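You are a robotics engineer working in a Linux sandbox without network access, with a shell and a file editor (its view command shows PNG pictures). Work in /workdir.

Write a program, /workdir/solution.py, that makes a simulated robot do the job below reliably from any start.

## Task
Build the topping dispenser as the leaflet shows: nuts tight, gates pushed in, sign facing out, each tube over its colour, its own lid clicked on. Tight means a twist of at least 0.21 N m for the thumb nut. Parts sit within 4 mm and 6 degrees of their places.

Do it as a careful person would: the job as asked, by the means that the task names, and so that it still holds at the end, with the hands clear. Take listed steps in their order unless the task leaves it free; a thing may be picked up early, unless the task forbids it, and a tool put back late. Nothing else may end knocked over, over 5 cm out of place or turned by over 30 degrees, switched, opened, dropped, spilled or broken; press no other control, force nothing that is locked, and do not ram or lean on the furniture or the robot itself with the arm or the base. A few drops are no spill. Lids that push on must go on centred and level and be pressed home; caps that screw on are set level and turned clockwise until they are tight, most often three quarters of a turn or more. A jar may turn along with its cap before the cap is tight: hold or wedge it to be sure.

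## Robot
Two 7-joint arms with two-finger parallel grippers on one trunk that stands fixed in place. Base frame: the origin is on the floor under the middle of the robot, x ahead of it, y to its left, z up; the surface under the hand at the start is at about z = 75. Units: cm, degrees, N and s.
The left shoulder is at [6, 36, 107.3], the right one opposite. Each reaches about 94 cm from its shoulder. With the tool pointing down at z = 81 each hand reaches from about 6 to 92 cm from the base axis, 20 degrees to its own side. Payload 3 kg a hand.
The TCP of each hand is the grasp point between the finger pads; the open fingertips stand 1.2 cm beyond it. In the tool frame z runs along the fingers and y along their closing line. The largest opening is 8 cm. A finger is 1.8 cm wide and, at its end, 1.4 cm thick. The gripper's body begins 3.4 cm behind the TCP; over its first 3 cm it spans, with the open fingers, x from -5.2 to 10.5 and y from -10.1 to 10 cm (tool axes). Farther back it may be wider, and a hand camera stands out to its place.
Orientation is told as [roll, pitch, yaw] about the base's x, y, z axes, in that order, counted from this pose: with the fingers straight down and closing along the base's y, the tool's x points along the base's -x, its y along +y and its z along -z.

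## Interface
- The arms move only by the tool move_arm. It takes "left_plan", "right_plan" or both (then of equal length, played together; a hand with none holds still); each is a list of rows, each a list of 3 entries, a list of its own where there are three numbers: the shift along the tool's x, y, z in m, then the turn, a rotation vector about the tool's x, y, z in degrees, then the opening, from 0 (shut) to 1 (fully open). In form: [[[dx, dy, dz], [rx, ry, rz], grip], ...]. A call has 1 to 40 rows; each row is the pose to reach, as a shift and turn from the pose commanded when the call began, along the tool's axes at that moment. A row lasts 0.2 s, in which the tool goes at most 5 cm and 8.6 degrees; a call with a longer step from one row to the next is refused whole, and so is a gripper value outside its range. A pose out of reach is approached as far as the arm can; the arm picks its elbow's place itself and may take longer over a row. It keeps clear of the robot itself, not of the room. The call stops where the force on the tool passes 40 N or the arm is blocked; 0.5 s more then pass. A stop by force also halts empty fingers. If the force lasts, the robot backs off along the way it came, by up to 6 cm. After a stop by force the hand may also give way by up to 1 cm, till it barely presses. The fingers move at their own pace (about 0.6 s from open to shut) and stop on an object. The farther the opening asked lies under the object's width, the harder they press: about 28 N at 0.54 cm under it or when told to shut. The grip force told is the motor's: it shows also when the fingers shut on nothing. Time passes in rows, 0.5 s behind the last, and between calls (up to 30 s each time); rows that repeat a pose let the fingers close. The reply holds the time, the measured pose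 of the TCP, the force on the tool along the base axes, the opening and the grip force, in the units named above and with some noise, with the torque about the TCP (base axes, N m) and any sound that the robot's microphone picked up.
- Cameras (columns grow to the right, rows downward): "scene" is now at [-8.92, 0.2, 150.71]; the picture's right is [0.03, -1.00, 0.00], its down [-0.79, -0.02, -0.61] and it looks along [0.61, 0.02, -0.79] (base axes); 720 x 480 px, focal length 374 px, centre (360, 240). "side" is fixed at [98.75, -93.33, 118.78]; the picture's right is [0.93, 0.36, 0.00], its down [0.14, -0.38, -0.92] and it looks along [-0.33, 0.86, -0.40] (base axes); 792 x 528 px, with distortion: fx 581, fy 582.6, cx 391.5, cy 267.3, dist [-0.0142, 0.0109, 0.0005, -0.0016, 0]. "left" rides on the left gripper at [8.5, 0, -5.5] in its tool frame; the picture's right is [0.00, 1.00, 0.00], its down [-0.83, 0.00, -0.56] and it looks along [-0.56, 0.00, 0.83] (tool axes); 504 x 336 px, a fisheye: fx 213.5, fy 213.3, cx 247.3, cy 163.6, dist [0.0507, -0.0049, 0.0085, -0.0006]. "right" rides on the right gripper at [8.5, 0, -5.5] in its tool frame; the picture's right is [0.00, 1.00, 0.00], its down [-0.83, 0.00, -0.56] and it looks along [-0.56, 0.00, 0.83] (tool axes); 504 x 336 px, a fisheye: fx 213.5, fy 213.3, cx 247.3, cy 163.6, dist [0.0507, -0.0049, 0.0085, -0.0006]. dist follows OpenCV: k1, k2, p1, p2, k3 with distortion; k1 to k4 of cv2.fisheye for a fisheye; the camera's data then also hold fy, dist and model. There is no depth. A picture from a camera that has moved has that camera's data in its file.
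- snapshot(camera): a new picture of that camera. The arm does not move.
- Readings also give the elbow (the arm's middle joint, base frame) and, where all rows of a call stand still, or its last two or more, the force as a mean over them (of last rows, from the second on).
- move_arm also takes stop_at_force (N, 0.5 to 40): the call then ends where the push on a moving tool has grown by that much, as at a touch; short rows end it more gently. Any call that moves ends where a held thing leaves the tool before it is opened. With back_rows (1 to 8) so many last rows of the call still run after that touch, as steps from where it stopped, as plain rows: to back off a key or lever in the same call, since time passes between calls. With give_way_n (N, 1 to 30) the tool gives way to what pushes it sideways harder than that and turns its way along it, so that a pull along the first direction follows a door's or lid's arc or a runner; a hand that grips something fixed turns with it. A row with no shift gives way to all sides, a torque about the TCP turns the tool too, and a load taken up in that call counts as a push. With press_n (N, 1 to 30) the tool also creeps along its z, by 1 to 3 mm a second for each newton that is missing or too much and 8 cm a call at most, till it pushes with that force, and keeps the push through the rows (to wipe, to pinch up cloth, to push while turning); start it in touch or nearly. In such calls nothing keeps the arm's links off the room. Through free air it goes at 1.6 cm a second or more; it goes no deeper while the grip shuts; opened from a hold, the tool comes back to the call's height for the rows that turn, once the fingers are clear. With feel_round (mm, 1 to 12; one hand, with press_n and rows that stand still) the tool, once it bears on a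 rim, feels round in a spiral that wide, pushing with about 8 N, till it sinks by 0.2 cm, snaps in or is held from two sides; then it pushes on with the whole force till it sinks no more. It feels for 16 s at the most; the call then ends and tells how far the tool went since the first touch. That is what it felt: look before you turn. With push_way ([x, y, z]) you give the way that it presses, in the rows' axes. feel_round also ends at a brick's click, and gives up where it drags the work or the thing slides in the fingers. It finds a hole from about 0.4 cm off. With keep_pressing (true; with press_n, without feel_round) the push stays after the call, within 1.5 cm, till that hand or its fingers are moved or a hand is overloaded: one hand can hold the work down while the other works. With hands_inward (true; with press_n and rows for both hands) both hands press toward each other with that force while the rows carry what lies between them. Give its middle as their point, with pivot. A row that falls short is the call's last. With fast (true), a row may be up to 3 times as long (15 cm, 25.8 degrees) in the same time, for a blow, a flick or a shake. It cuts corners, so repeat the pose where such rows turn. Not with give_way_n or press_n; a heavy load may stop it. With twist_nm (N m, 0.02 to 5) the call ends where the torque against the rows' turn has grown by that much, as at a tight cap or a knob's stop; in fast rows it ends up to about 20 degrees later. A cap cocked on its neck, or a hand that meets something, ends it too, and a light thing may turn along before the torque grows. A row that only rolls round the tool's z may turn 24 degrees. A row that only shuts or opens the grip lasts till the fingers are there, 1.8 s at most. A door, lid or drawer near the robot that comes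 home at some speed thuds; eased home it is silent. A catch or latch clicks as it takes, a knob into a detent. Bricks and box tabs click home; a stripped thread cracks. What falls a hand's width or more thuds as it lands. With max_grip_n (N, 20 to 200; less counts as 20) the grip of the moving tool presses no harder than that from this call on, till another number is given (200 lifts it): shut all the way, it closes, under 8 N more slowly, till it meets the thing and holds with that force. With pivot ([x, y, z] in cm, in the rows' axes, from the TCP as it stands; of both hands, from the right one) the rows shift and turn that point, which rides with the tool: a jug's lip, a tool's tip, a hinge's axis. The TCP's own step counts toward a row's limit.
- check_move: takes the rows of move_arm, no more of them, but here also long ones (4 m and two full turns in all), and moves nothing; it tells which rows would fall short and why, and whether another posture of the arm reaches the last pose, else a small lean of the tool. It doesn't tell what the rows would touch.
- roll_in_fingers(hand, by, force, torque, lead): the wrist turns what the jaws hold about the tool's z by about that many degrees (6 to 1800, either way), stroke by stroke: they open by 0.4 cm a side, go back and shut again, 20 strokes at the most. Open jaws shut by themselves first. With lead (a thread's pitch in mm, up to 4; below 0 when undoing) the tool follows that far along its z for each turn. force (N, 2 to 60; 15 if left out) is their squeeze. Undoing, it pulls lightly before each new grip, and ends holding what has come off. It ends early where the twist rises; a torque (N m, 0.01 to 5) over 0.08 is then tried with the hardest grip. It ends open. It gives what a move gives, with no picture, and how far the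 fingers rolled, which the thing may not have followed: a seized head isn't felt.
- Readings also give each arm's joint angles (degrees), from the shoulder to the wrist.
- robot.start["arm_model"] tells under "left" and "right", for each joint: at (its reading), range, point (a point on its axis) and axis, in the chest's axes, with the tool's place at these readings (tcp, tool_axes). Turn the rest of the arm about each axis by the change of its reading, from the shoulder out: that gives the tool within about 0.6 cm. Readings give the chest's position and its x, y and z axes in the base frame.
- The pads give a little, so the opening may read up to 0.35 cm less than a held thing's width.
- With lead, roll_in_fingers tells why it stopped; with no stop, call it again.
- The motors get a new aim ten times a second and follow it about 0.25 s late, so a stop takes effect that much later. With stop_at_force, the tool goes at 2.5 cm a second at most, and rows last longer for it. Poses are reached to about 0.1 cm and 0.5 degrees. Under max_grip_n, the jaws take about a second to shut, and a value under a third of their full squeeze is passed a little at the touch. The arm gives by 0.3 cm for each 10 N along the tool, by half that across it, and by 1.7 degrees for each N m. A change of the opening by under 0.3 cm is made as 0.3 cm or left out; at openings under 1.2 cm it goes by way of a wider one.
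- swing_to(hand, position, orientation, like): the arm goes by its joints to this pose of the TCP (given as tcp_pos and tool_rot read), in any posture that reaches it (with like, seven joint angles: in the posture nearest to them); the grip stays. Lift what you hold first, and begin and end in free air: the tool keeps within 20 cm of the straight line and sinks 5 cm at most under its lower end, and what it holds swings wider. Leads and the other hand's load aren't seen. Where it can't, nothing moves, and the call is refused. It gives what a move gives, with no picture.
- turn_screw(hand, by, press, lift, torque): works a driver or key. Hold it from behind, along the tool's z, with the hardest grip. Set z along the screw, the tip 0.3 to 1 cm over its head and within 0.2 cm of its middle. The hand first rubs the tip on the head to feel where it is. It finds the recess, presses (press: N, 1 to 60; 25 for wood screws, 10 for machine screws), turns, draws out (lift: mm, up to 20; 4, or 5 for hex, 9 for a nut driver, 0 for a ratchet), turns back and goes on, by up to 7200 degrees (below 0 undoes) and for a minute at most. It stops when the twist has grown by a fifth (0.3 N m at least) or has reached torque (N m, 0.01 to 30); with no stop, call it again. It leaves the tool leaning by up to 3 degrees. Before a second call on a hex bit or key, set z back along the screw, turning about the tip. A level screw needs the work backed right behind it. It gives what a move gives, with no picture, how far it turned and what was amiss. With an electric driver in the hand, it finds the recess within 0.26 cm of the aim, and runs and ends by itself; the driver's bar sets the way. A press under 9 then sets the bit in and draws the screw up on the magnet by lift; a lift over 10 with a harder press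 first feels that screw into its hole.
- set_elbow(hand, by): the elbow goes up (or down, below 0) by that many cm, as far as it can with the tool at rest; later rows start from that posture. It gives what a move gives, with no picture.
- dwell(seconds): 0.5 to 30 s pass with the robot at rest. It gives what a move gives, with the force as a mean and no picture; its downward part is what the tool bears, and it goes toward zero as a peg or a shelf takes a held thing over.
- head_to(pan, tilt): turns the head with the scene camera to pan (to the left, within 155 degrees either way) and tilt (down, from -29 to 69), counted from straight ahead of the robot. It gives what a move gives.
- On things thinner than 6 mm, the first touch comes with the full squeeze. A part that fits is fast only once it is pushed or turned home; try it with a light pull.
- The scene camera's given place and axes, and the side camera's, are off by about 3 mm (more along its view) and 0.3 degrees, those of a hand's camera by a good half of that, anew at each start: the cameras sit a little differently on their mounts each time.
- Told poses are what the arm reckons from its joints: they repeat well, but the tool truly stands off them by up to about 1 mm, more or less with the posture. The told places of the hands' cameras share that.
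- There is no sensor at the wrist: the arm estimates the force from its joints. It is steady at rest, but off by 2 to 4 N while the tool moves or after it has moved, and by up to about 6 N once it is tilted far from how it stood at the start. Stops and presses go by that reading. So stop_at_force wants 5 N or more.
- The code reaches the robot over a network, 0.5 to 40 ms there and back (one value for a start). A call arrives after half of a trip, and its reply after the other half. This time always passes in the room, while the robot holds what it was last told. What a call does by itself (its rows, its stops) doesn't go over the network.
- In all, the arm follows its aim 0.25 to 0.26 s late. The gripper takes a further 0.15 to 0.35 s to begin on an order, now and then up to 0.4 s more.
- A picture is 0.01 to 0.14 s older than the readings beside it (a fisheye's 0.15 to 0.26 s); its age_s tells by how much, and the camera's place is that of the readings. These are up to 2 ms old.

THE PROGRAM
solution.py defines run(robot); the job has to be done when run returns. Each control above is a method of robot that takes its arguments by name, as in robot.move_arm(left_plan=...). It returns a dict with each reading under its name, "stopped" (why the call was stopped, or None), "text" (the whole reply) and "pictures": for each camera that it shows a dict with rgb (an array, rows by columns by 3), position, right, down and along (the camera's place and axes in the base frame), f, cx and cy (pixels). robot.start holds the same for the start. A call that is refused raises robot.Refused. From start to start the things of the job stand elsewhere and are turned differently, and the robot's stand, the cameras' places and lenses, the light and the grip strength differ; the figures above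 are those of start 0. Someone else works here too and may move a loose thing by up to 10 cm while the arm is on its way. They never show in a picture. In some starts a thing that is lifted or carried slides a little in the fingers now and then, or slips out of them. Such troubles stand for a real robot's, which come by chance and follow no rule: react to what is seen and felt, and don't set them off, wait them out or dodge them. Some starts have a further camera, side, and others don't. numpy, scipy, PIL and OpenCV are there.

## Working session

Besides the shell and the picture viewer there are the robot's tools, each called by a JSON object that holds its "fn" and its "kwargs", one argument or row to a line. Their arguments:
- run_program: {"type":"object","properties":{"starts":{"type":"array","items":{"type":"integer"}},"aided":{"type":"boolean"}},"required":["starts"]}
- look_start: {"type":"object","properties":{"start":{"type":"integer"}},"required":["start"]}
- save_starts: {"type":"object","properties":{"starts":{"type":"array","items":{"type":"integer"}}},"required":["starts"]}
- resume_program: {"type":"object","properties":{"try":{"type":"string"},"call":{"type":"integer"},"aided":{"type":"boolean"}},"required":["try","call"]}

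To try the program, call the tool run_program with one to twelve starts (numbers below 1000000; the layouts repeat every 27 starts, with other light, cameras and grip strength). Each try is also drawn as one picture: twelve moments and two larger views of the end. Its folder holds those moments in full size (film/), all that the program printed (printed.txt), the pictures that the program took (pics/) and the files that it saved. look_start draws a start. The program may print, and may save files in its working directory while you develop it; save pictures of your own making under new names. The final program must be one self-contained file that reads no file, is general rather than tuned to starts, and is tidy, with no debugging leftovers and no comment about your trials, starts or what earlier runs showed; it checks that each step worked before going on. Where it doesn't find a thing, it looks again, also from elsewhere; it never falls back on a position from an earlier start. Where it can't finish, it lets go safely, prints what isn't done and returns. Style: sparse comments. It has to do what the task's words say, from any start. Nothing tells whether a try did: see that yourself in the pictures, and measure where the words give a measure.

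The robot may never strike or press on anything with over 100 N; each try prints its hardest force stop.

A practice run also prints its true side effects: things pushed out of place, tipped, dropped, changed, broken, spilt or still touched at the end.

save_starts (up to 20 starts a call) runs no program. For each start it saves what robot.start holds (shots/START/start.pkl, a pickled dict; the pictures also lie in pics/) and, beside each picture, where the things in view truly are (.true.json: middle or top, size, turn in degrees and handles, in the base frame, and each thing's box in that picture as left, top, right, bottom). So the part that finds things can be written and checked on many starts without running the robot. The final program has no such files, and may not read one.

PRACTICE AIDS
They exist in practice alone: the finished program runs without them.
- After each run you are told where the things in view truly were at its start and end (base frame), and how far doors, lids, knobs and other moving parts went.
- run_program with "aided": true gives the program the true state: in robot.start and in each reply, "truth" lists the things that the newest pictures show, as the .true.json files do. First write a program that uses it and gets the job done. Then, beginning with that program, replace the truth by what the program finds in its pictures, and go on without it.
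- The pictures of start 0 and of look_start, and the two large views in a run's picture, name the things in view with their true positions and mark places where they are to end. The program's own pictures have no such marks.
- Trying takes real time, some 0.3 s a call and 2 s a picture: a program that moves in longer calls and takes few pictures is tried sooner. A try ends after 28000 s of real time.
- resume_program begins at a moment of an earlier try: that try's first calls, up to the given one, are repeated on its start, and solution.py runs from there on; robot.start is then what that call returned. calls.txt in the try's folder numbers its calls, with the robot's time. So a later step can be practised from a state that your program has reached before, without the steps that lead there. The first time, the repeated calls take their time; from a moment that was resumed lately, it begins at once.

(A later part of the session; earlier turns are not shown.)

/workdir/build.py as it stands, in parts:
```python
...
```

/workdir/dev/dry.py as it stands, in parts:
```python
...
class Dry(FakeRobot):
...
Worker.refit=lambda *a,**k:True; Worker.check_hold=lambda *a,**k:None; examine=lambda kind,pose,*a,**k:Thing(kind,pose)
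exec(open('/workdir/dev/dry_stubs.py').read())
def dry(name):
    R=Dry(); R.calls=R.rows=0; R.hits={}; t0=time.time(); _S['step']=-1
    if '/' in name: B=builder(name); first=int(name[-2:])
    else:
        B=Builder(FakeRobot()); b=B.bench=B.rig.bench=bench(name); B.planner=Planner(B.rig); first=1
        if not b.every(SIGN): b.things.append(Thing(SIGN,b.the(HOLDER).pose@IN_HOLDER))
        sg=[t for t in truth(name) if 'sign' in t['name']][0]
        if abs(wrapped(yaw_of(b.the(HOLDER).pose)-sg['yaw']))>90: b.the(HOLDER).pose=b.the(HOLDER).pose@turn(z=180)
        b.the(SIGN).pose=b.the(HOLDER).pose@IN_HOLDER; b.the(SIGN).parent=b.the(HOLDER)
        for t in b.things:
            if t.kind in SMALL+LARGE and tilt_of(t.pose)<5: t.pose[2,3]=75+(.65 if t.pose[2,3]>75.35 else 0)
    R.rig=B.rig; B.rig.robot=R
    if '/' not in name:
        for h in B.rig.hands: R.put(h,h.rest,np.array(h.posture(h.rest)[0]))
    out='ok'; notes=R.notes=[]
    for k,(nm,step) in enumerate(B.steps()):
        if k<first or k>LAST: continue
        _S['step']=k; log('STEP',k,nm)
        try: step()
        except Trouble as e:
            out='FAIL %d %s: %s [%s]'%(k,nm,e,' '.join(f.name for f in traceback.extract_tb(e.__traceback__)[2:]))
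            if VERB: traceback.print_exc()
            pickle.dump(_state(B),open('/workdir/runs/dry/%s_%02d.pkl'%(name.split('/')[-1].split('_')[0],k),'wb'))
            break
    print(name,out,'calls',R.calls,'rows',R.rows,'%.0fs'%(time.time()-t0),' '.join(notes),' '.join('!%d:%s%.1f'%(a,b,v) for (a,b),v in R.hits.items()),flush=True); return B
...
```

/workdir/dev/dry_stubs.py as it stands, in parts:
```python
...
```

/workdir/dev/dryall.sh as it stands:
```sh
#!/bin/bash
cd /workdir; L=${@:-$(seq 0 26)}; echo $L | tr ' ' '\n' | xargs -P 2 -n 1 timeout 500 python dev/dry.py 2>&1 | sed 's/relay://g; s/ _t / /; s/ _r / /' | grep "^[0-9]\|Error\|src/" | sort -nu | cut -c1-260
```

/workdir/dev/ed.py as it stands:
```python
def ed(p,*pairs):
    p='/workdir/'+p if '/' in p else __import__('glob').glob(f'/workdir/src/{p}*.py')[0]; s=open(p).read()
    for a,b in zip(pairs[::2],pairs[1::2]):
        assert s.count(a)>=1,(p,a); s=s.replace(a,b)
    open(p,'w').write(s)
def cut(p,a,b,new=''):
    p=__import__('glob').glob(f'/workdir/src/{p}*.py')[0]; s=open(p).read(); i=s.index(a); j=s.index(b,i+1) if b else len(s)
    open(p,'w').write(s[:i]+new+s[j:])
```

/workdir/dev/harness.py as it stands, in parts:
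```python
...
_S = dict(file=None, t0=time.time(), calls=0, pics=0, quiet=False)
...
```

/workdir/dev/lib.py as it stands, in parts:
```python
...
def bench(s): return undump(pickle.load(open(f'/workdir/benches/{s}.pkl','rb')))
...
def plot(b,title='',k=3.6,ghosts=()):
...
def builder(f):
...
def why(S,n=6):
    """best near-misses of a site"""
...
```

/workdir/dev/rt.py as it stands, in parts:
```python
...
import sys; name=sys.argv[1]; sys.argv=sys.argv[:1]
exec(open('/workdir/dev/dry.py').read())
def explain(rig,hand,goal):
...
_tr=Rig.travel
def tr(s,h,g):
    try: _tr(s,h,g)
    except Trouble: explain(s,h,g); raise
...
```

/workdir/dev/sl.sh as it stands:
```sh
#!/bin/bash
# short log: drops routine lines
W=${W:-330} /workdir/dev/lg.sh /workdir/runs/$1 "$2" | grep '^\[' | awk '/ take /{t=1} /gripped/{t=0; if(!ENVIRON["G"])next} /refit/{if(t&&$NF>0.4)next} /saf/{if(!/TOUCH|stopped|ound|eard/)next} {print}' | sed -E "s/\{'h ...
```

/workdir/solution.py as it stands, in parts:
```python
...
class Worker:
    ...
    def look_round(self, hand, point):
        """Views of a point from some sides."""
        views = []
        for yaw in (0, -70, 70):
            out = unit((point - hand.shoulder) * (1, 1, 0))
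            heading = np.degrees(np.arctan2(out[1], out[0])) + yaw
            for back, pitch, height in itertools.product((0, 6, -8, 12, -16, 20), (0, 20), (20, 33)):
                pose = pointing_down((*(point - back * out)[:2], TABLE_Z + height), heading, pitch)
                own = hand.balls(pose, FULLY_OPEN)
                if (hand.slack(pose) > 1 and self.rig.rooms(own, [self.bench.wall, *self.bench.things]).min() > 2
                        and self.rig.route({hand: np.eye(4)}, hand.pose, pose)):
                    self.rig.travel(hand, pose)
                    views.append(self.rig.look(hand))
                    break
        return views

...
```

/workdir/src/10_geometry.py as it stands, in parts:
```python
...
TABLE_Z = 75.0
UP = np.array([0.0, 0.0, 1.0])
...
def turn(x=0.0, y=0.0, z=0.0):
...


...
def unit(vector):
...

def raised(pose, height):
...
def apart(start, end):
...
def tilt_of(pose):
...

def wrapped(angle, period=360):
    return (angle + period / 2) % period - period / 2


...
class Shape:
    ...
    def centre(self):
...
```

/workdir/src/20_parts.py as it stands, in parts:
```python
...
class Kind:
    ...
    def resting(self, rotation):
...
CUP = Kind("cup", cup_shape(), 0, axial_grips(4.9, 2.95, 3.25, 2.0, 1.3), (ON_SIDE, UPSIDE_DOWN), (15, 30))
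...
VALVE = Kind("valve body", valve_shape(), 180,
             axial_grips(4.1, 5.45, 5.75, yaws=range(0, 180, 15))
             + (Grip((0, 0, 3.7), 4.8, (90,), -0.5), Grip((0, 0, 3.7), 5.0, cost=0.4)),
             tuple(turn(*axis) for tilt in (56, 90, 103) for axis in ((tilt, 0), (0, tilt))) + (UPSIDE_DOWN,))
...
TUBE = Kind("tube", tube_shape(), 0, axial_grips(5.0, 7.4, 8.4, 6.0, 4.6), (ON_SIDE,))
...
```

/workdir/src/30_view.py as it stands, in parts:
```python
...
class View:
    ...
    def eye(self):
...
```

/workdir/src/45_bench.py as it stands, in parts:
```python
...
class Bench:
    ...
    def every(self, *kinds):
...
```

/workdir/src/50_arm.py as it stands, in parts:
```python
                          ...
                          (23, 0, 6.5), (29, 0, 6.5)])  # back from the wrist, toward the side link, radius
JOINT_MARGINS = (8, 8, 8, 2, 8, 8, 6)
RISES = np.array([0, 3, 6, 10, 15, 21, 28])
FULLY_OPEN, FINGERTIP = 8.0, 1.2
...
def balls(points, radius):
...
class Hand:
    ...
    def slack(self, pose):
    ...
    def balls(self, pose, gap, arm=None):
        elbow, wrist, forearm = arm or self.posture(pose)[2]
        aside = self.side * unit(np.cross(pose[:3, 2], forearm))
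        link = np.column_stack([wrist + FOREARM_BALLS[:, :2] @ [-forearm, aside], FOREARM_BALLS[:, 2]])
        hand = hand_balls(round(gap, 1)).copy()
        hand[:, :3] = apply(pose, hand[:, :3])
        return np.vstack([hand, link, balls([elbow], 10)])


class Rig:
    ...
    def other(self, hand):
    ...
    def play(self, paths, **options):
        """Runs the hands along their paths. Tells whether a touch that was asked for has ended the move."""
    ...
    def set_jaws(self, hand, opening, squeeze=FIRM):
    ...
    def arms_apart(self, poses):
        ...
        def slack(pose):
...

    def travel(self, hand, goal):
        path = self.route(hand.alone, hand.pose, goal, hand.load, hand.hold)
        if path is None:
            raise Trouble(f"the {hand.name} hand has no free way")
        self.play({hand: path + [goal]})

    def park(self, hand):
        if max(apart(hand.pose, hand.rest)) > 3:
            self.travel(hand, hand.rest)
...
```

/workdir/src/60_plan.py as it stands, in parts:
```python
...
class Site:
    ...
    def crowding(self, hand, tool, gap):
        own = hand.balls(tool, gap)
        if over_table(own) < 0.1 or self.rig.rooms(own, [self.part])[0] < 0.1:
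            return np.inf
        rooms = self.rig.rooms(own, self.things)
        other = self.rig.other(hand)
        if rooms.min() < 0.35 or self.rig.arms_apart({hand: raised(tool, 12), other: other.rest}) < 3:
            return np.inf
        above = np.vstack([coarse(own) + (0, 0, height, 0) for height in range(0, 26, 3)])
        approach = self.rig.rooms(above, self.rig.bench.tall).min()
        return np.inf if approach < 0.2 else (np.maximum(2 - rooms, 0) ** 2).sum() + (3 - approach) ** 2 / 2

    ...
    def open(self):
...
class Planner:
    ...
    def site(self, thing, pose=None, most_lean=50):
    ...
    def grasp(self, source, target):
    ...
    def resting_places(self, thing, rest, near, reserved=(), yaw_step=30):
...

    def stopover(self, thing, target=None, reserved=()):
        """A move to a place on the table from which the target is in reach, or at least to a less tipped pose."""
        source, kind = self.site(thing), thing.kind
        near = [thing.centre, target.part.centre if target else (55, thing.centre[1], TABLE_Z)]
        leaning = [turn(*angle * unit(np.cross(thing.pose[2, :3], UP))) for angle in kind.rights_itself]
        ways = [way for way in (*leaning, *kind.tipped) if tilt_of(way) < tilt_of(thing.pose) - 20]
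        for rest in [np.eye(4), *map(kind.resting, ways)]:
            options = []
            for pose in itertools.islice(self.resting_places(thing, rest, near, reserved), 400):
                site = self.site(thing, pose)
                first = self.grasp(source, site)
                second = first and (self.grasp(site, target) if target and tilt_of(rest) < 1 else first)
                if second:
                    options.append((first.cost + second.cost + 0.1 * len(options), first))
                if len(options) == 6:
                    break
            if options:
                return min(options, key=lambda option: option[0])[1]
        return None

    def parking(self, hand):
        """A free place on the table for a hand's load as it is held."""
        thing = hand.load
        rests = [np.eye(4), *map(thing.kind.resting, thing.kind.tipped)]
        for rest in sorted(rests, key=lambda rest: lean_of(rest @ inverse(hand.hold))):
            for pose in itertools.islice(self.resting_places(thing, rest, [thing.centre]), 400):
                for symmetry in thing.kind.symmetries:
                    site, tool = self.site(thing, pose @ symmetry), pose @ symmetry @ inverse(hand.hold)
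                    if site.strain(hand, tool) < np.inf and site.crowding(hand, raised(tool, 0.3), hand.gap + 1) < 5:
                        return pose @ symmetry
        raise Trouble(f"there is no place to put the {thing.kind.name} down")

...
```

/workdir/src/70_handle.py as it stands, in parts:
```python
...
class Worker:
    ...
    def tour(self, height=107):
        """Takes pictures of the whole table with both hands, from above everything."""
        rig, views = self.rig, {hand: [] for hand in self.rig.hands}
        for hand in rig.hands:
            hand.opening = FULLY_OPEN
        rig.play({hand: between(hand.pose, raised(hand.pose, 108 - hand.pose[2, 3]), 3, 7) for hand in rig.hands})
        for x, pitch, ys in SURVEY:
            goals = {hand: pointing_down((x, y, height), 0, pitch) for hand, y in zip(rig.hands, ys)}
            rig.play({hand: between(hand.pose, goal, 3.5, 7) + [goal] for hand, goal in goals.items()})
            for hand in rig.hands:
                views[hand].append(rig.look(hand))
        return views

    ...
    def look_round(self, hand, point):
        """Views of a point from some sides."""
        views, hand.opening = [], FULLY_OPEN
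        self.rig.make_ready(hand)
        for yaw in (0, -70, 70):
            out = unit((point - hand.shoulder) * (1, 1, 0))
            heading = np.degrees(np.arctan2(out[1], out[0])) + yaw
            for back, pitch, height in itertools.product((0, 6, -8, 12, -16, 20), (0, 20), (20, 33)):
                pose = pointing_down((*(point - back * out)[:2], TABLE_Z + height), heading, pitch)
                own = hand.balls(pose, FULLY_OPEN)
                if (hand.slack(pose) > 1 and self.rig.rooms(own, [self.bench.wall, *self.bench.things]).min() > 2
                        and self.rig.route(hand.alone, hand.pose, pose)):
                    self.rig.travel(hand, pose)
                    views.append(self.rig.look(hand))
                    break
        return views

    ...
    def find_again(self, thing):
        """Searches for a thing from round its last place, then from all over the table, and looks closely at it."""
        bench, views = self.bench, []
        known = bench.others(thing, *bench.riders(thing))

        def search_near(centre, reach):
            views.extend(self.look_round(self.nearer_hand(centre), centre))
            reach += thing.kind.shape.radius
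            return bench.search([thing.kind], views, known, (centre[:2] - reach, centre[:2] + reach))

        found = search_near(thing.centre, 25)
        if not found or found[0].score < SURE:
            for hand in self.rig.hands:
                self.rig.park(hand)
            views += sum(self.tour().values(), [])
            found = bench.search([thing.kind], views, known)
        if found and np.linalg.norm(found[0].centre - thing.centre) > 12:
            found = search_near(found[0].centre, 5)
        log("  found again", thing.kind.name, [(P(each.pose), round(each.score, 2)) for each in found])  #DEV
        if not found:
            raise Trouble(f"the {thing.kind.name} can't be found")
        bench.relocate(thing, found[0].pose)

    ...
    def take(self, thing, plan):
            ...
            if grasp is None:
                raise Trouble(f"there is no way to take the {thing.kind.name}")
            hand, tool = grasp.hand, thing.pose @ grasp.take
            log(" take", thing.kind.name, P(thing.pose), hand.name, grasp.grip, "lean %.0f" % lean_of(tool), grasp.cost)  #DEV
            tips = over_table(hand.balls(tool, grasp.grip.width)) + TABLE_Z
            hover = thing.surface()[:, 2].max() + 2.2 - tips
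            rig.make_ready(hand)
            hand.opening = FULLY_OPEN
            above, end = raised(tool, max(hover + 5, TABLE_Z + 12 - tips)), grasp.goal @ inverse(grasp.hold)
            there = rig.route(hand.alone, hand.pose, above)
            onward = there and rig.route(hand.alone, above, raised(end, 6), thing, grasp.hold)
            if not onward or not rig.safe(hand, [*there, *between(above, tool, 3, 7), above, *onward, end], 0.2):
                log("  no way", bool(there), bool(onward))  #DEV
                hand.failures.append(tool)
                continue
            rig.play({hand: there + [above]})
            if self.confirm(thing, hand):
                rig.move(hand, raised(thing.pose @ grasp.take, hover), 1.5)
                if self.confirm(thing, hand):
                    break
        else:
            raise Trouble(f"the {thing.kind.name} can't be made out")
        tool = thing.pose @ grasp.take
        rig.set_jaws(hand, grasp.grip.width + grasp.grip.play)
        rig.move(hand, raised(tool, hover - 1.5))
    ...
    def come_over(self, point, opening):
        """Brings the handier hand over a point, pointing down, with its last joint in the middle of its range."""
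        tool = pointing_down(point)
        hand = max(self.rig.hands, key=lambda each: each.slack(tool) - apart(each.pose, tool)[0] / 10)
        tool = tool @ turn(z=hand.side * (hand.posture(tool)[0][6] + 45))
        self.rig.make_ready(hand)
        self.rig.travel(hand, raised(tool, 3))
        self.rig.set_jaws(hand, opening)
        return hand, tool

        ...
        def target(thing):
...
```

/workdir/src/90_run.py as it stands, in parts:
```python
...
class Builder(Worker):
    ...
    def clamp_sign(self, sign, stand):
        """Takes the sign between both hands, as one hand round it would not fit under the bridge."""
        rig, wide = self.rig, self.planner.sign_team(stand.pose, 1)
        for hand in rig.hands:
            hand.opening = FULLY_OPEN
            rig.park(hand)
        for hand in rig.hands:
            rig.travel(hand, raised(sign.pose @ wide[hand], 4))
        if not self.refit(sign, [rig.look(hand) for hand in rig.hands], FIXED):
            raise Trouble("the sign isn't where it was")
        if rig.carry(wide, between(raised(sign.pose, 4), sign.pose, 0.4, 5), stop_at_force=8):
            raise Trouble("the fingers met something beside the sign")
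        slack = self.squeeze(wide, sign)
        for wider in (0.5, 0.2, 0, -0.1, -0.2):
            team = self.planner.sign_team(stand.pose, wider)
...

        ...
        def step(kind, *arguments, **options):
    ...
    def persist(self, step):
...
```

```bash
cd /workdir && cat > /tmp/e.py <<'EOF'
exec(open('/workdir/dev/ed.py').read())
ed('70','''            hand.opening = FULLY_OPEN
            above, end''','''            above, end''','''            rig.play({hand: there + [above]})
''','''            rig.play({hand: there})
            rig.set_jaws(hand, FULLY_OPEN)
''','''        views, hand.opening = [], FULLY_OPEN
''','''        views = []
''','''                    self.rig.travel(hand, pose)
''','''                    self.rig.travel(hand, pose, FULLY_OPEN)
''','''        self.rig.travel(hand, raised(tool, 3))
        self.rig.set_jaws(hand, opening)
''','''        self.rig.travel(hand, raised(tool, 3), opening)
''')
ed('50','def travel(self, hand, goal):','def travel(self, hand, goal, opening=None):','''        self.play({hand: path + [goal]})
''','''        self.play({hand: path + [goal]})
        if opening not in (None, hand.opening):
            self.set_jaws(hand, opening)
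''')
ed('90','''            hand.opening = FULLY_OPEN
            rig.travel(hand, raised(path[0], 9))''','''            rig.travel(hand, raised(path[0], 9), FULLY_OPEN)''','''            hand.opening = FULLY_OPEN
            rig.park(hand)''','''            rig.park(hand)''','raised(sign.pose @ wide[hand], 4))','raised(sign.pose @ wide[hand], 4), FULLY_OPEN)')
ed('dev/dry.py','try: step()','try: B.persist(step)')
open('/workdir/dev/dry_stubs.py','a').write('''_log=log
def log(*a):
    if a[0]=='TROUBLE' or a[0]=='  no way': _S['R'].notes.append('<%d:%s>'%(_S['step'],str(a[1])[-22:]))
    _log(*a)
''')
ed('dev/dry.py',"R=Dry();","R=_S['R']=Dry();")
EOF
python /tmp/e.py; cat > /tmp/t.py <<'EOF'
exec(open('/workdir/dev/lib.py').read())
ims=[]
for f,k in (('1_13',VALVE),('2_13',VALVE),('5_19',TUBE),('16_05',CUP)):
    B=builder('dry/'+f); 
    for t in B.bench.every(k):
        if not t.parent: why(B.planner.site(t),4)
    ims.append(plot(B.bench,f))
ims.append(plot(builder('dry/4_10').bench,4)); ims.append(ims[-1]*0)
cv2.imwrite('/tmp/m.png',np.vstack([np.hstack(ims[:3]),np.hstack(ims[3:])]))
EOF
python /tmp/t.py;  python dev/rt.py dry/4_10 | cut -c1-250 | head -8
```

```text
valve body (94.47 33.20 75.00|22.9 t0.0) 0 open
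   left (0, 0, 5.75) y150 p-38 lean38 yaw173 leaflet-1.5 app_leaflet-1.4
   left (0, 0, 5.75) y150 p38 lean38 yaw-7 leaflet-1.5 app_leaflet-1.4
   left (0, 0, 5.75) y135 p-45 lean45 yaw158 slack-0.2 leaflet-1.4 app_leaflet-1.3
   left (0, 0, 5.75) y165 p-38 lean38 yaw-172 leaflet-1.6 app_leaflet-1.4
valve body (79.96 9.34 75.85|-60.0 t56.0) 6 open
   left (0, 0, 3.7) y0 p-75 lean19 yaw120 
   left (0, 0, 3.7) y0 p-90 lean34 yaw120 
   left (0, 0, 5.45) y0 p-75 lean19 yaw120 
   left (0, 0, 5.45) y0 p-90 lean34 yaw120 
tube (61.38 50.61 77.48|166.7 t90.0) 2 open
   left (0, 0, 4.6) y0 p-105 lean15 yaw-103 
   left (0, 0, 4.6) y0 p-90 lean15 yaw-103 
   left (0, 0, 6.0) y0 p-105 lean15 yaw-103 self-0.1
   left (0, 0, 7.4) y0 p-105 lean15 yaw-103 self-0.1
cup (30.57 -17.26 75.00|0.0 t0.0) 110 open
   left (0, 0, 2.0) y0 p-20 lean20 yaw-60 
   left (0, 0, 2.0) y0 p-20 lean20 yaw-75 
   left (0, 0, 2.0) y0 p-30 lean30 yaw-60 
   left (0, 0, 2.0) y0 p-30 lean30 yaw-75 Traceback (most recent call last):
  File "/workdir/dev/rt.py", line 19, in <module>
    dry(name)
    ~~~^^^^^^
  File "<string>", line 51, in dry
  File "/workdir/src/90_run.py", line 201, in persist
    return step()
  File "/workdir/src/90_run.py", line 181, in <lambda>
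    yield "tightening it", lambda k=k: self.tighten(self.fitted[NUT, k])
                                       ~~~~~~~~~~~~^^^^^^^^^^^^^^^^^^^^^
  File "/workdir/src/70_handle.py", line 251, in tighten
    hand, tool = self.come_over(apply(nut.pose, (0, 0, 2.65)), 4.6)
                 ~~~~~~~~~~~~~~^^^^^^^^^^^^^^^^^^^^^^^^^^^^^^^^^^^^
  File "/workdir/src/70_handle.py", line 236, in come_over
    self.rig.travel(hand, raised(tool, 3), opening)
    ~~~~~~~~~~~~~~~^^^^^^^^^^^^^^^^^^^^^^^^^^^^^^^^
TypeError: tr() takes 3 positional arguments but 4 were given
```

View /tmp/m.png

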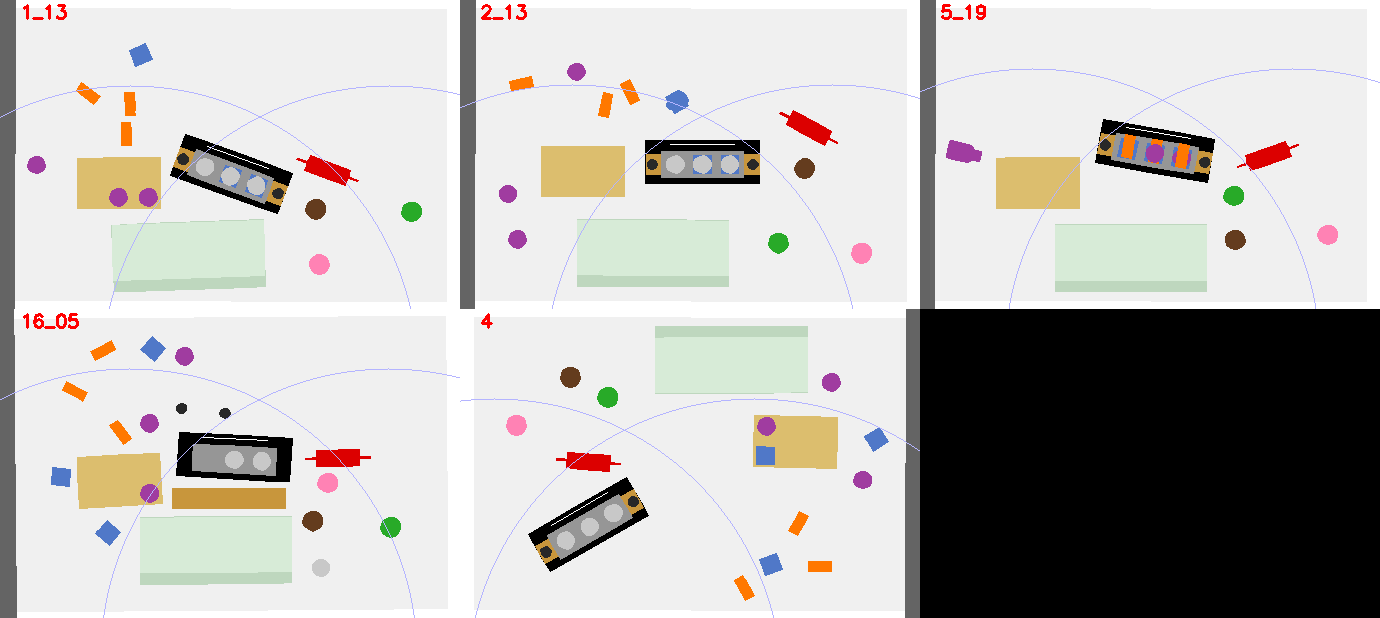

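```bash
cd /workdir && cat > /tmp/e.py <<'EOF'
exec(open('/workdir/dev/ed.py').read())
ed('50','''        return np.vstack([hand, link, balls([elbow], 10)])''','''        return np.vstack([hand, link, balls(elbow + np.outer((-5, 0, 5), unit(np.cross(wrist - elbow, forearm))), 7.3)])''',
 '-16','-ARM_BALLS','JOINT_MARGINS =','ARM_BALLS = 18\nJOINT_MARGINS =')
ed('60','arms_apart({hand: raised(tool, 12), other: other.rest}) < 3','arms_apart({hand: raised(tool, 20), other: other.rest}) < 2')
cut('60','    def stopover(','    def parking(','''    def righting(self, thing, site):
        """A move that leaves a tipped part less tipped where it lies."""
        kind, pose = thing.kind, site.part.pose
        for tilt in sorted({0, *kind.rights_itself, *(round(tilt_of(way)) for way in kind.tipped)}):
            if tilt < tilt_of(pose) - 20:
                goal = pose @ turn(*tilt_axis(pose) * (tilt - tilt_of(pose)))
                if grasp := self.grasp(site, self.site(thing, raised(kind.resting(goal), TABLE_Z))):
                    return grasp
        return None

    def stopover(self, thing, target=None, reserved=()):
        """A move to a place on the table from which the target is in reach, or where the part can be righted."""
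        source, kind = self.site(thing), thing.kind
        near = [thing.centre, target.part.centre if target else (55, thing.centre[1], TABLE_Z)]
        if tilt_of(thing.pose) > 20:
            near += [(55, thing.centre[1] / 2, TABLE_Z)]
        leaning = [turn(*angle * tilt_axis(thing.pose)) for angle in kind.rights_itself]
        ways = [way for way in (*leaning, *kind.tipped) if tilt_of(way) < tilt_of(thing.pose) + 5]
        for rest in [np.eye(4), *map(kind.resting, ways)]:
            options = []
            for pose in itertools.islice(self.resting_places(thing, rest, near, reserved), 400):
                site = self.site(thing, pose)
                first = second = self.grasp(source, site)
                if first and tilt_of(rest) > 40:
                    second = self.righting(thing, site)
                elif first and target and tilt_of(thing.pose) < 20:
                    second = self.grasp(site, target)
                if second:
                    options.append((first.cost + second.cost + 0.1 * len(options), first))
                if len(options) == 6:
                    break
            if options:
                return min(options, key=lambda option: option[0])[1]
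        return None

''')
ed('10','''def wrapped(''','''def tilt_axis(pose):
    """The axis of its own about which a pose is tilted."""
    return unit(np.cross(pose[2, :3], UP) + (1e-4, 0, 0))


def wrapped(''')
ed('70','key=lambda each: each.slack(tool) - apart(each.pose, tool)[0] / 10)','key=lambda each: 10 * min(each.slack(tool), 4) + each.side * point[1]\n                   - apart(each.pose, tool)[0] / 3)')
ed('dev/rt.py','def tr(s,h,g):\n    try: _tr(s,h,g)','def tr(s,h,g,*a):\n    try: _tr(s,h,g,*a)')
EOF
python /tmp/e.py; grep -n "ARM_BALLS" src/*.py | cut -c1-140; (time dev/dryall.sh) > /tmp/dry.txt 2>&1 &
sleep 1; python build.py
```

```text
src/50_arm.py:8:FOREARM_BALLS = np.array([(0, 0, 5.7), (0, 4, 5.7), (0, 8, 6), (5, 9, 4.8), (10, 8, 4.6), (15, 6.5, 5), (19, 3.5, 6.2),
src/50_arm.py:10:ARM_BALLS = 18
src/50_arm.py:46:    return np.vstack([own[:-ARM_BALLS:7] + (0, 0, 0, 0.5), own[-ARM_BALLS:]])
src/50_arm.py:149:        link = np.column_stack([wrist + FOREARM_BALLS[:, :2] @ [-forearm, aside], FOREARM_BALLS[:, 2]])
src/50_arm.py:191:        rooms = [self.rooms(hand.balls(pose, 0, arm)[-ARM_BALLS:], self.bench.tall).min() for pose, arm in zip(path, arms)
2224 lines
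```

{"fn": "run_program", "kwargs": {
  "starts": [20,10,3]
}}

```text
start 20: the program ran to its end; ended at 1066 s after 382 calls; force stops 0; side effects: none; picture: runs/025_start20/film.png
truly, at the start (base frame, cm): dispenser stand middle [61.7, 5.9, 80.9], turned 86.0 degrees; crumb tray middle [85.5, -11.4, 75.8], turned -5.0 degrees; dispenser bridge middle [49.6, 9.0, 75.8], turned 90.0 degrees; topping sign middle [63.8, -22.4, 76.9], turned 110.0 degrees; topping cup middle [51.3, -16.3, 76.6], turned 160.0 degrees; valve body middle [58.0, 31.2, 78.3], turned 90.0 degrees; slide gate middle [66.2, 60.9, 76.3], turned -81.0 degrees; chocolate chip tube middle [48.4, 58.9, 79.6], turned -172.0 degrees; topping cup middle [60.5, -44.6, 76.6], turned 173.0 degrees; valve body middle [78.7, 23.1, 77.7], turned -106.0 degrees; slide gate middle [83.0, 34.1, 76.3], turned 165.0 degrees; sprinkle tube middle [50.0, 31.2, 80.3], turned 90.0 degrees; topping cup middle [31.7, -37.4, 76.6], turned 137.0 degrees; valve body middle [69.8, 50.1, 77.7], turned 60.0 degrees; slide gate middle [69.7, 40.6, 76.3], turned -134.0 degrees; pistachio tube middle [40.2, 40.6, 79.6], turned 118.0 degrees
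truly, at the end (base frame, cm): dispenser stand middle [61.5, 5.9, 80.9], turned 86.0 degrees; crumb tray middle [60.9, 5.9, 77.4], turned 86.0 degrees; dispenser bridge middle [60.8, 6.0, 85.2], turned 86.0 degrees; topping sign middle [63.8, -22.4, 76.9], turned 110.0 degrees; topping cup middle [60.8, 6.0, 78.6], turned 170.0 degrees; valve body middle [75.4, -9.6, 77.7], turned -85.0 degrees; slide gate middle [66.2, 60.9, 76.3], turned -81.0 degrees; chocolate chip tube middle [48.4, 58.9, 79.6], turned -172.0 degrees; topping cup middle [60.5, -1.6, 78.6], turned -115.0 degrees; valve body middle [75.0, 17.4, 77.4], turned 90.0 degrees; slide gate middle [83.0, 34.1, 76.3], turned 165.0 degrees; sprinkle tube middle [50.0, 31.2, 80.3], turned 90.0 degrees; topping cup middle [61.4, 13.5, 78.6], turned -77.0 degrees; valve body middle [78.5, 2.3, 77.7], turned -81.0 degrees; slide gate middle [69.7, 40.6, 76.3], turned -134.0 degrees; pistachio tube middle [40.2, 40.6, 79.6], turned 118.0 degrees
Stopped, because the valve body doesn't go home. Not done: valve body, valve body, valve body, slide gate, slide gate, slide gate, tube, tube, tube, brown lid, clicking it on, pink lid, clicking it on, green lid, clicking it on, sign, putting the sign's holder back.

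start 10: the program ran to its end; ended at 1081 s after 413 calls; force stops 0; side effects: td gate2 is still touched; picture: runs/025_start10/film.png
truly, at the start (base frame, cm): dispenser stand middle [63.2, 7.4, 80.9], turned 80.0 degrees; crumb tray middle [82.8, -14.1, 75.8], turned -119.0 degrees; dispenser bridge middle [50.0, 8.4, 75.8], turned 90.0 degrees; topping sign middle [65.3, -22.8, 76.9], turned 98.0 degrees; topping cup middle [59.7, -37.4, 76.6], turned -138.0 degrees; valve body middle [72.6, 47.6, 77.7], turned -49.0 degrees; slide gate middle [80.0, 28.8, 76.3], turned -125.0 degrees; chocolate chip tube middle [49.7, 60.7, 79.6], turned 16.0 degrees; topping cup middle [55.2, -18.7, 76.6], turned 55.0 degrees; valve body middle [57.8, 57.2, 77.7], turned 177.0 degrees; slide gate middle [37.8, 46.6, 76.3], turned -149.0 degrees; sprinkle tube middle [50.0, 31.2, 80.3], turned 90.0 degrees; topping cup middle [52.5, -27.6, 76.6], turned 173.0 degrees; valve body middle [65.1, 48.1, 77.7], turned -3.0 degrees; slide gate middle [82.9, 15.4, 76.3], turned 87.0 degrees; pistachio tube middle [69.7, 33.9, 79.6], turned -69.0 degrees
truly, at the end (base frame, cm): dispenser stand middle [63.6, 7.2, 80.9], turned 82.0 degrees; crumb tray middle [62.8, 7.2, 77.4], turned -98.0 degrees; dispenser bridge middle [62.8, 7.2, 85.2], turned 82.0 degrees; topping sign middle [65.3, -22.8, 76.9], turned 98.0 degrees; topping cup middle [61.7, -0.2, 78.6], turned -90.0 degrees; valve body middle [77.9, 7.2, 77.9], turned -176.0 degrees; slide gate middle [80.0, 28.8, 76.3], turned -125.0 degrees; chocolate chip tube middle [49.7, 60.7, 79.6], turned 16.0 degrees; topping cup middle [62.8, 7.3, 78.6], turned 58.0 degrees; valve body middle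 [63.8, 14.8, 86.1], turned 82.0 degrees; slide gate middle [37.8, 46.6, 76.3], turned -149.0 degrees; sprinkle tube middle [50.0, 31.2, 80.3], turned 90.0 degrees; topping cup middle [64.0, 14.9, 78.6], turned 104.0 degrees; valve body middle [62.8, 7.3, 86.1], turned -98.0 degrees; slide gate middle [78.1, 2.1, 78.6], turned 0.0 degrees; pistachio tube middle [69.7, 33.9, 79.6], turned -69.0 degrees
Stopped, because something is in the way under the slide gate. Not done: slide gate, slide gate, slide gate, tube, tube, tube, brown lid, clicking it on, pink lid, clicking it on, green lid, clicking it on, sign, putting the sign's holder back.

start 3: the program ran to its end; ended at 870 s after 308 calls; force stops 0; side effects: none; picture: runs/025_start3/film.png
truly, at the start (base frame, cm): dispenser stand middle [75.0, 7.7, 80.9], turned 48.0 degrees; crumb tray middle [74.5, -24.9, 75.8], turned -96.0 degrees; dispenser bridge middle [50.1, 8.4, 75.8], turned 83.0 degrees; topping sign middle [61.9, -24.5, 76.9], turned 108.0 degrees; topping cup middle [49.5, -38.6, 76.6], turned 88.0 degrees; valve body middle [58.0, 31.2, 78.3], turned 90.0 degrees; slide gate middle [69.5, 36.8, 76.3], turned 116.0 degrees; chocolate chip tube middle [46.1, 54.4, 79.6], turned -83.0 degrees; topping cup middle [33.9, -19.1, 76.6], turned 21.0 degrees; valve body middle [39.2, 39.1, 77.7], turned 153.0 degrees; slide gate middle [39.5, 46.6, 76.3], turned -66.0 degrees; sprinkle tube middle [58.2, 58.4, 79.6], turned 71.0 degrees; topping cup middle [43.4, -22.4, 76.6], turned -149.0 degrees; valve body middle [83.0, 40.6, 77.7], turned -113.0 degrees; slide gate middle [72.3, 56.2, 76.3], turned -27.0 degrees; pistachio tube middle [68.2, 46.9, 79.6], turned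 -106.0 degrees
truly, at the end (base frame, cm): dispenser stand middle [64.3, 8.7, 80.9], turned 79.0 degrees; crumb tray middle [63.5, 8.9, 77.4], turned -100.0 degrees; dispenser bridge middle [63.5, 8.9, 85.2], turned 79.0 degrees; topping sign middle [61.9, -24.5, 76.9], turned 108.0 degrees; topping cup middle [62.1, 1.5, 78.6], turned 121.0 degrees; valve body middle [58.0, 31.2, 78.3], turned 91.0 degrees; slide gate middle [69.5, 36.8, 76.3], turned 116.0 degrees; chocolate chip tube middle [46.1, 54.4, 79.6], turned -83.0 degrees; topping cup middle [64.9, 16.4, 78.6], turned 85.0 degrees; valve body middle [39.2, 39.1, 77.7], turned 153.0 degrees; slide gate middle [39.5, 46.6, 76.3], turned -66.0 degrees; sprinkle tube middle [58.2, 58.4, 79.6], turned 71.0 degrees; topping cup middle [63.5, 9.0, 78.6], turned 156.0 degrees; valve body middle [83.0, 40.6, 77.7], turned -113.0 degrees; slide gate middle [72.3, 56.2, 76.3], turned -27.0 degrees; pistachio tube middle [68.2, 46.9, 79.6], turned -106.0 degrees
Stopped, because there is no place to put the valve body down. Not done: valve body, valve body, valve body, slide gate, slide gate, slide gate, tube, tube, tube, brown lid, clicking it on, pink lid, clicking it on, green lid, clicking it on, sign, putting the sign's holder back.
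```

```bash
cd /workdir; cat dev/lg.sh; dev/sl.sh 025_start20 | sed -n '/STEP 6/,$p' | cut -c1-230 | head -90
```

```text
#!/bin/bash
# lg.sh folder [from-regex] : compact log
sed -E 's/(left|right) joints allow a turn about the tool.s z of: \[[^]]*\]( \| )?//g; s/; the commanded pose is now the measured one//; s/stops so far: [0-9]+ \| //; s/ +/ /g; s/Grip\(centre=//; s/, yaws=.*play=[0-9.]+\)//; s/stop_at_force/saf/; s/move_arm //; s/ [0-9]+s\]/]/; s/ T \[[^]]*\]//; s/stopped in row ([0-9]+) \([a-z ]+\): the force on the tool changed.*/TOUCH/; s/-?0\. /0 /g; s/([ [-])0\./\1./g; s/ t0.0//' $1/log.txt | sed -n "/${2:-.}/,\$p" | cut -c1-${W:-230}
[128] STEP 6 bridge
[128] take bridge (49.65 8.98 75.00|89.5) left (0, 0, 2.7) lean 15 4.41
[130] {'max_grip_n': 200} left [49.68, 9.03, 88.39] F [1.4, 1.5, 1.0] gap 8.01 
[134] {'max_grip_n': 200} left [49.6, 9.0, 80.14] F [.3, .8, .8] gap 6.21 
[138] {'max_grip_n': 200} left [49.61, 8.96, 77.73] F [-1.0, .7, 1.3] gap 5.63 
[141] hold [ .01 -.02] .56 gap 5.63
[141] refit stand (61.74 5.87 75.00|86.3) [0 0 0 0 0 .] .48
[143] hold [0 -.03] .54 gap 5.63
[143] refit stand (61.74 5.87 75.00|86.3) [0 0 0 0 0 .] .48
[144] {'max_grip_n': 200} left [61.08, 5.96, 90.18] F [-.2, .9, -1.6] gap 5.63 
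[146] {'saf': 7} left [61.03, 6.0, 87.13] F [.8, 1.8, 1.7] gap 5.63 TOUCH
[146] short .03
[147] {'max_grip_n': 200} left [61.03, 6.0, 87.13] F [.6, 1.8, 1.4] gap 6.53 
[149] seated [ .02 .14 -.07 -.05 .62 -.23] .65
[149] STEP 7 thumb nut
[149] take thumb nut (76.46 13.98 75.00|0.0) left (0, 0, 1.95) lean 0 1.30
[151] {'max_grip_n': 200} left [76.4, 13.97, 88.15] F [-1.6, .0, 1.1] gap 8.01 
[155] {'max_grip_n': 200} left [76.47, 13.96, 80.11] F [-.4, .9, -.6] gap 4.61 
[159] {'max_grip_n': 20} left [76.5, 14.0, 76.96] F [-.7, -.6, -2.1] gap 2.89 
[162] hold [ .01 0 ] .67 gap 2.89
[162] refit bridge (60.94 5.98 84.40|86.2) [-.1 .06 0 0 0 -.08] .53
[164] hold [ 0 -.] .64 gap 2.89
[164] refit bridge (60.94 5.98 84.40|86.4) [ 0 0 0 0 0 .2] .50
[165] {'max_grip_n': 200} left [60.05, -8.01, 89.43] F [-.8, -.7, .9] gap 2.86 
[167] {'saf': 7} left [60.07, -8.06, 88.3] F [.7, .0, 2.7] gap 2.84 TOUCH
[167] short .75
[168] {'max_grip_n': 200} left [60.08, -7.98, 88.3] F [-.9, -1.1, 1.6] gap 4.05 
[170] seated [ .08 -.23 .59 -.28 -.25 0 ] .70
[170] STEP 8 tightening it
[173] {'max_grip_n': 200} right [60.09, -8.03, 91.22] F [.0, -.1, 1.2] gap 4.57 
[175] roll_in_fingers right [60.08, -8.0, 87.87] F [-.1, .1, 2.1] gap 4.54 fingers rolled: 1080.0 | strokes: 7
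[177] set_elbow right [60.1, -8.04, 87.85] F [.3, -2.5, 2.8] gap 4.54 right hand out of reach, approached as far as the arm can: row 1
[178] roll_in_fingers right [60.05, -8.0, 87.61] F [-.6, -1.6, .8] gap 4.52 fingers rolled: 990.0 | strokes: 7
[180] set_elbow right [60.01, -8.01, 87.58] F [-.6, -.3, 2.9] gap 4.52 right hand out of reach, approached as far as the arm can: row 1
[181] roll_in_fingers right [60.03, -8.03, 87.56] F [.9, -.7, 2.8] gap 4.57 fingers rolled: 94.0 | strokes: 4 | stopped: the twist at the wrist rose to the torque asked for
[183] set_elbow right [60.06, -8.0, 87.56] F [-.3, -.1, 2.6] gap 4.57 right hand out of reach, approached as far as the arm can: row 1
[185] swing_to right [60.11, -8.0, 97.31] F [-.3, -1.3, 2.9] gap 4.57 
[187] {'max_grip_n': 200} right [61.66, 5.88, 94.97] F [.3, -1.0, 1.8] gap 7.97 
[192] refit stand (61.70 5.88 75.00|86.1) [-.04 0 0 0 0 -.16] .59
[192] refit bridge (60.98 5.95 84.40|85.8) [ .08 -.04 0 0 0 -.39] .65
[194] {'max_grip_n': 200} right [60.0, -8.03, 91.5] F [-.8, -.7, 4.1] gap .00 
[196] {'saf': 6} right [59.98, -8.01, 88.65] F [-1.3, -.4, 1.9] gap .00 TOUCH
[197] nut top .08
[197] STEP 9 thumb nut
[197] take thumb nut (68.17 32.12 75.00|0.0) left (0, 0, 1.95) lean 0 1.17
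[200] {'max_grip_n': 200} left [68.14, 32.07, 88.24] F [-1.0, 1.2, 1.2] gap 8.01 
[204] {'max_grip_n': 200} left [68.2, 32.12, 80.13] F [.0, -.4, 1.0] gap 4.61 
[208] {'max_grip_n': 20} left [68.22, 32.14, 76.93] F [-1.3, .6, .3] gap 2.86 
[211] hold [-.08 0 ] .67 gap 2.86
[211] refit bridge (61.02 6.00 84.40|85.8) [ .04 .04 0 0 0 -.01] .56
[213] hold [ 0 -.] .70 gap 2.86
[213] refit bridge (61.02 5.99 84.40|85.9) [ .01 0 0 0 0 .11] .51
[214] {'max_grip_n': 200} left [62.03, 20.03, 89.45] F [-1.0, -1.3, 1.6] gap 2.84 
[218] {'saf': 7} left [61.99, 19.93, 88.59] F [-.1, -.9, .8] gap 2.84 TOUCH
[218] short 1.04
[219] {'max_grip_n': 200} left [62.0, 20.07, 88.6] F [-1.5, 1.2, .5] gap 4.05 
[221] seated [-.07 -.16 .67 -.81 .5 0 ] .56
[221] STEP 10 tightening it
[223] {'max_grip_n': 200} left [62.04, 19.96, 91.22] F [-1.4, -.5, .5] gap 4.64 
[227] roll_in_fingers left [61.91, 19.88, 87.79] F [-1.4, -.8, 1.7] gap 4.49 fingers rolled: 1080.0 | strokes: 7
[229] set_elbow left [61.92, 19.83, 87.76] F [-.8, .8, 1.6] gap 4.49 left hand out of reach, approached as far as the arm can: row 1
[230] roll_in_fingers left [61.84, 19.89, 87.49] F [-.9, .1, 1.7] gap 4.47 fingers rolled: 990.0 | strokes: 7
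[232] set_elbow left [61.84, 19.86, 87.53] F [-1.3, -.3, .7] gap 4.47 left hand out of reach, approached as far as the arm can: row 1
[233] roll_in_fingers left [61.81, 19.91, 87.5] F [-.8, .1, 1.8] gap 4.45 fingers rolled: 94.0 | strokes: 5 | stopped: the twist at the wrist rose to the torque asked for
[235] set_elbow left [61.81, 19.94, 87.48] F [-.6, .3, 2.5] gap 4.45 left hand out of reach, approached as far as the arm can: row 1
[237] swing_to left [61.98, 19.94, 97.27] F [1.2, .7, -1.1] gap 4.45 
[239] {'max_grip_n': 200} left [61.72, 5.87, 95.07] F [.2, -.3, -.1] gap 7.96 
[244] refit stand (61.70 5.83 75.00|86.4) [0 -.05 0 0 0 .29] .50
[244] refit bridge (60.94 5.97 84.40|86.1) [-.08 .02 0 0 0 -.11] .58
[246] {'max_grip_n': 200} left [61.85, 19.93, 91.66] F [-.4, .9, .1] gap .00 
[251] {'saf': 6} left [61.91, 19.92, 88.65] F [-.3, .4, .5] gap .00 TOUCH
[252] nut top .08
[252] STEP 11 valve body
[252] take valve body (69.73 50.11 75.00|149.0) left (0, 0, 5.45) lean 0 .39
[254] {'max_grip_n': 200} left [69.61, 50.18, 88.92] F [-.2, .6, 1.2] gap 7.96 
[258] {'max_grip_n': 200} left [69.8, 50.11, 83.95] F [.8, -1.0, .0] gap 5.66 
[262] {'max_grip_n': 20} left [69.7, 50.15, 80.48] F [.2, -.1, .8] gap 4.05 
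[265] hold [-.04 -.01] .49 gap 4.05
[265] refit bridge (60.91 5.95 84.40|86.2) [-.03 -.01 0 0 0 .08] .56
[267] hold [ 0 -.] .49 gap 4.05
[267] refit bridge (60.96 5.93 84.40|86.2) [ .06 -.02 0 0 0 -.02] .55
[268] {'max_grip_n': 200} left [60.42, -1.62, 91.87] F [.0, -1.3, 1.4] gap 4.03 
[272] {'saf': 7} left [60.45, -1.58, 89.26] F [.0, .4, 3.0] gap 4.03 TOUCH
[272] short .41
[273] {'press_n': 10, 'feel_round': 3, 'push_way': [.0, .0, 1.0]} left [60.27, -1.58, 89.16] F [2.8, .2, 7.2] gap 4.00 the left tool went since the first touch: [-.17, .01, -.11]
[273] felt .31 [ .12 -.14 .1 .21 .6 -1.6 ]
[276] hold [-.03 -.01] .40 SLID [-.18 0 -.06 0 -1.93 0 ] .40 SLID [-.17 -.02 -.07 .22 -1.92 -.07] .33 gap 4.00
[276] refit bridge (60.88 5.92 84.40|86.1) [-.08 -.01 0 0 0 -.05] .57
[278] hold [0 .01] .49 gap 4.00
[278] refit bridge (60.86 5.87 84.40|86.0) [-.02 -.05 0 0 0 -.09] .55
```

```bash
cat /tmp/dry.txt
```

```text
0 ok calls 468 rows 3339 73s 1:bridge 1:lid t8/17 s26/55 9:nut <14:t hand has no free way> 26:holder 27:holder 
1 ok calls 456 rows 3239 73s 1:bridge t17/7 s16/34 5:cup 13:body <13:True> <13:True> 26:holder 27:holder !13:leaflet-0.1
2 FAIL 16 slide gate: there is no way to take the slide gate [fit install relay take] calls 293 rows 1919 107s 1:bridge t4/8 s5/10 13:body <14:'t be safe for the arm> 16:gate <16:to take the slide gate> 16:gate <16:to take the slide gate> 16:gate <16:to take t
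3 ok calls 421 rows 3021 82s t5/1 s16/33 16:gate 26:holder 27:holder !15:valve body-0.2 !26:green lid-0.1
4 ok calls 548 rows 3935 111s 1:tray 1:gate 1:nut 1:gate 1:gate 1:cup t13/26 s56/169 19:tube 20:lid 24:lid 26:holder 27:holder !26:brown lid-0.1
5 ok calls 529 rows 3709 102s 1:cup 1:body 1:gate 1:nut t11/11 s35/78 9:tube 13:body 19:tube 19:tube 26:holder 27:holder !26:green lid-0.1
6 ok calls 418 rows 2962 70s t6/12 s0/0 <20:False> <20:False> <20:False> <20: to take the brown lid> 20:lid 26:holder 27:holder !26:green lid-0.1
7 FAIL 24 green lid: there is no way to take the green lid [fit install relay take] calls 464 rows 3183 92s 1:tray 1:nut 1:cup 1:nut 1:gate t7/13 s56/165 13:body 16:gate 24:lid <24: to take the green lid> 24:lid <24: to take the green lid> 24:lid <24: to take 
8 ok calls 404 rows 2730 62s 9:tube 26:holder 27:holder !14:valve body-0.2 !15:valve body-0.3 !26:green lid-0.1
9 FAIL 26 sign: there is no way to take the sign holder [fit_sign relay take] calls 451 rows 3018 489s 1:tray 1:nut 1:cup t2/4 s55/154 9:nut 13:body 26:holder <26:o take the sign holder> 26:holder <26:o take the sign holder> 26:holder <26:o take the sign holde
10 ok calls 423 rows 2927 55s 15:gate 16:tube <20:True> <24:False> 26:holder 27:holder !26:green lid-0.1
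11 ok calls 437 rows 3037 60s 1:bridge t2/4 s3/6 16:gate 26:holder 27:holder !26:green lid-0.1 !26:brown lid-0.1
12 FAIL 27 putting the sign's holder back: there is no way to take the sign holder [return_holder relay take] calls 428 rows 3017 58s t4/1 s0/0 13:body 13:body 16:gate 26:holder 27:holder <27:True> <27:True> <27:True> <27:o take the sign holder> 27:holder <27:
13 FAIL 7 thumb nut: there is no way to take the thumb nut [fit install relay take] calls 163 rows 948 208s 1:bridge 1:lid 1:lid 1:nut t3/2 s36/80 7:nut <7: to take the thumb nut> 7:nut <7: to take the thumb nut> 7:nut <7: to take the thumb nut> 
14 ok calls 504 rows 3592 76s 1:lid 1:nut t9/1 s30/66 9:tube 9:body <13:True> <13:True> 15:gate 16:gate <24:True> <24:True> <24:True> 26:holder <26:'t be safe for the arm> <26:'t be safe for the arm> 27:holder !26:brown lid-0.1
15 FAIL 15 slide gate: the left hand has no free way [recover put_down travel] calls 290 rows 1790 50s 1:lid 1:cup 1:nut t9/3 s24/50 <15:t hand has no free way> <15:'t be safe for the arm> <15:t hand has no free way> !15:leaflet-4.7
16 ok calls 438 rows 3006 60s <5:True> <5:t hand has no free way> 13:body 16:gate 26:holder 27:holder !13:valve body-2.5 !26:green lid-0.1
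17 ok calls 463 rows 3348 68s 1:gate 1:cup 1:cup t32/60 s38/84 26:holder 27:holder 
18 ok calls 411 rows 2945 49s t3/4 s23/49 26:holder 27:holder !26:green lid-0.1 !26:brown lid-0.1
19 ok calls 406 rows 2872 57s t4/8 s1/3 <20:False> <20:False> 26:holder 27:holder !26:green lid-0.1
20 ok calls 405 rows 2829 53s 16:gate 26:holder 27:holder !26:green lid-0.1 !26:brown lid-0.1
21 FAIL 4 cup: there is no way to take the cup [fit install relay take] calls 73 rows 455 70s 1:nut t3/3 s3/6 <4:True> <4:True> <4:True> <4:no way to take the cup> 4:cup <4:True> <4:True> <4:False> <4:no way to take the cup> 4:cup <4:no way to take the cup> 
22 FAIL 16 slide gate: the right hand has no free way [recover put_down travel] calls 290 rows 1904 50s 1:bridge 1:gate 1:gate t24/48 s28/61 <16:'t be safe for the arm> <16:'t be safe for the arm> <16:t hand has no free way> !16:leaflet-1.1
24 ok calls 426 rows 3034 68s 1:tray t3/5 s23/48 <5:True> 26:holder 27:holder !26:brown lid-0.2
25 FAIL 15 slide gate: there is no way to take the slide gate [fit install relay take] calls 274 rows 1789 67s 1:bridge 1:cup 1:body t18/36 s42/96 <15:True> <15:True> <15:True> <15:to take the slide gate> 15:gate <15:to take the slide gate> 15:gate <15:to take
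26 FAIL 14 slide gate: a move wouldn't be safe for the arm [fit install slide_in aim travel play] calls 230 rows 1306 43s <14:'t be safe for the arm> <14:'t be safe for the arm> <14:'t be safe for the arm> 

real	26m22.066s
user	43m55.474s
sys	0m2.870s
```

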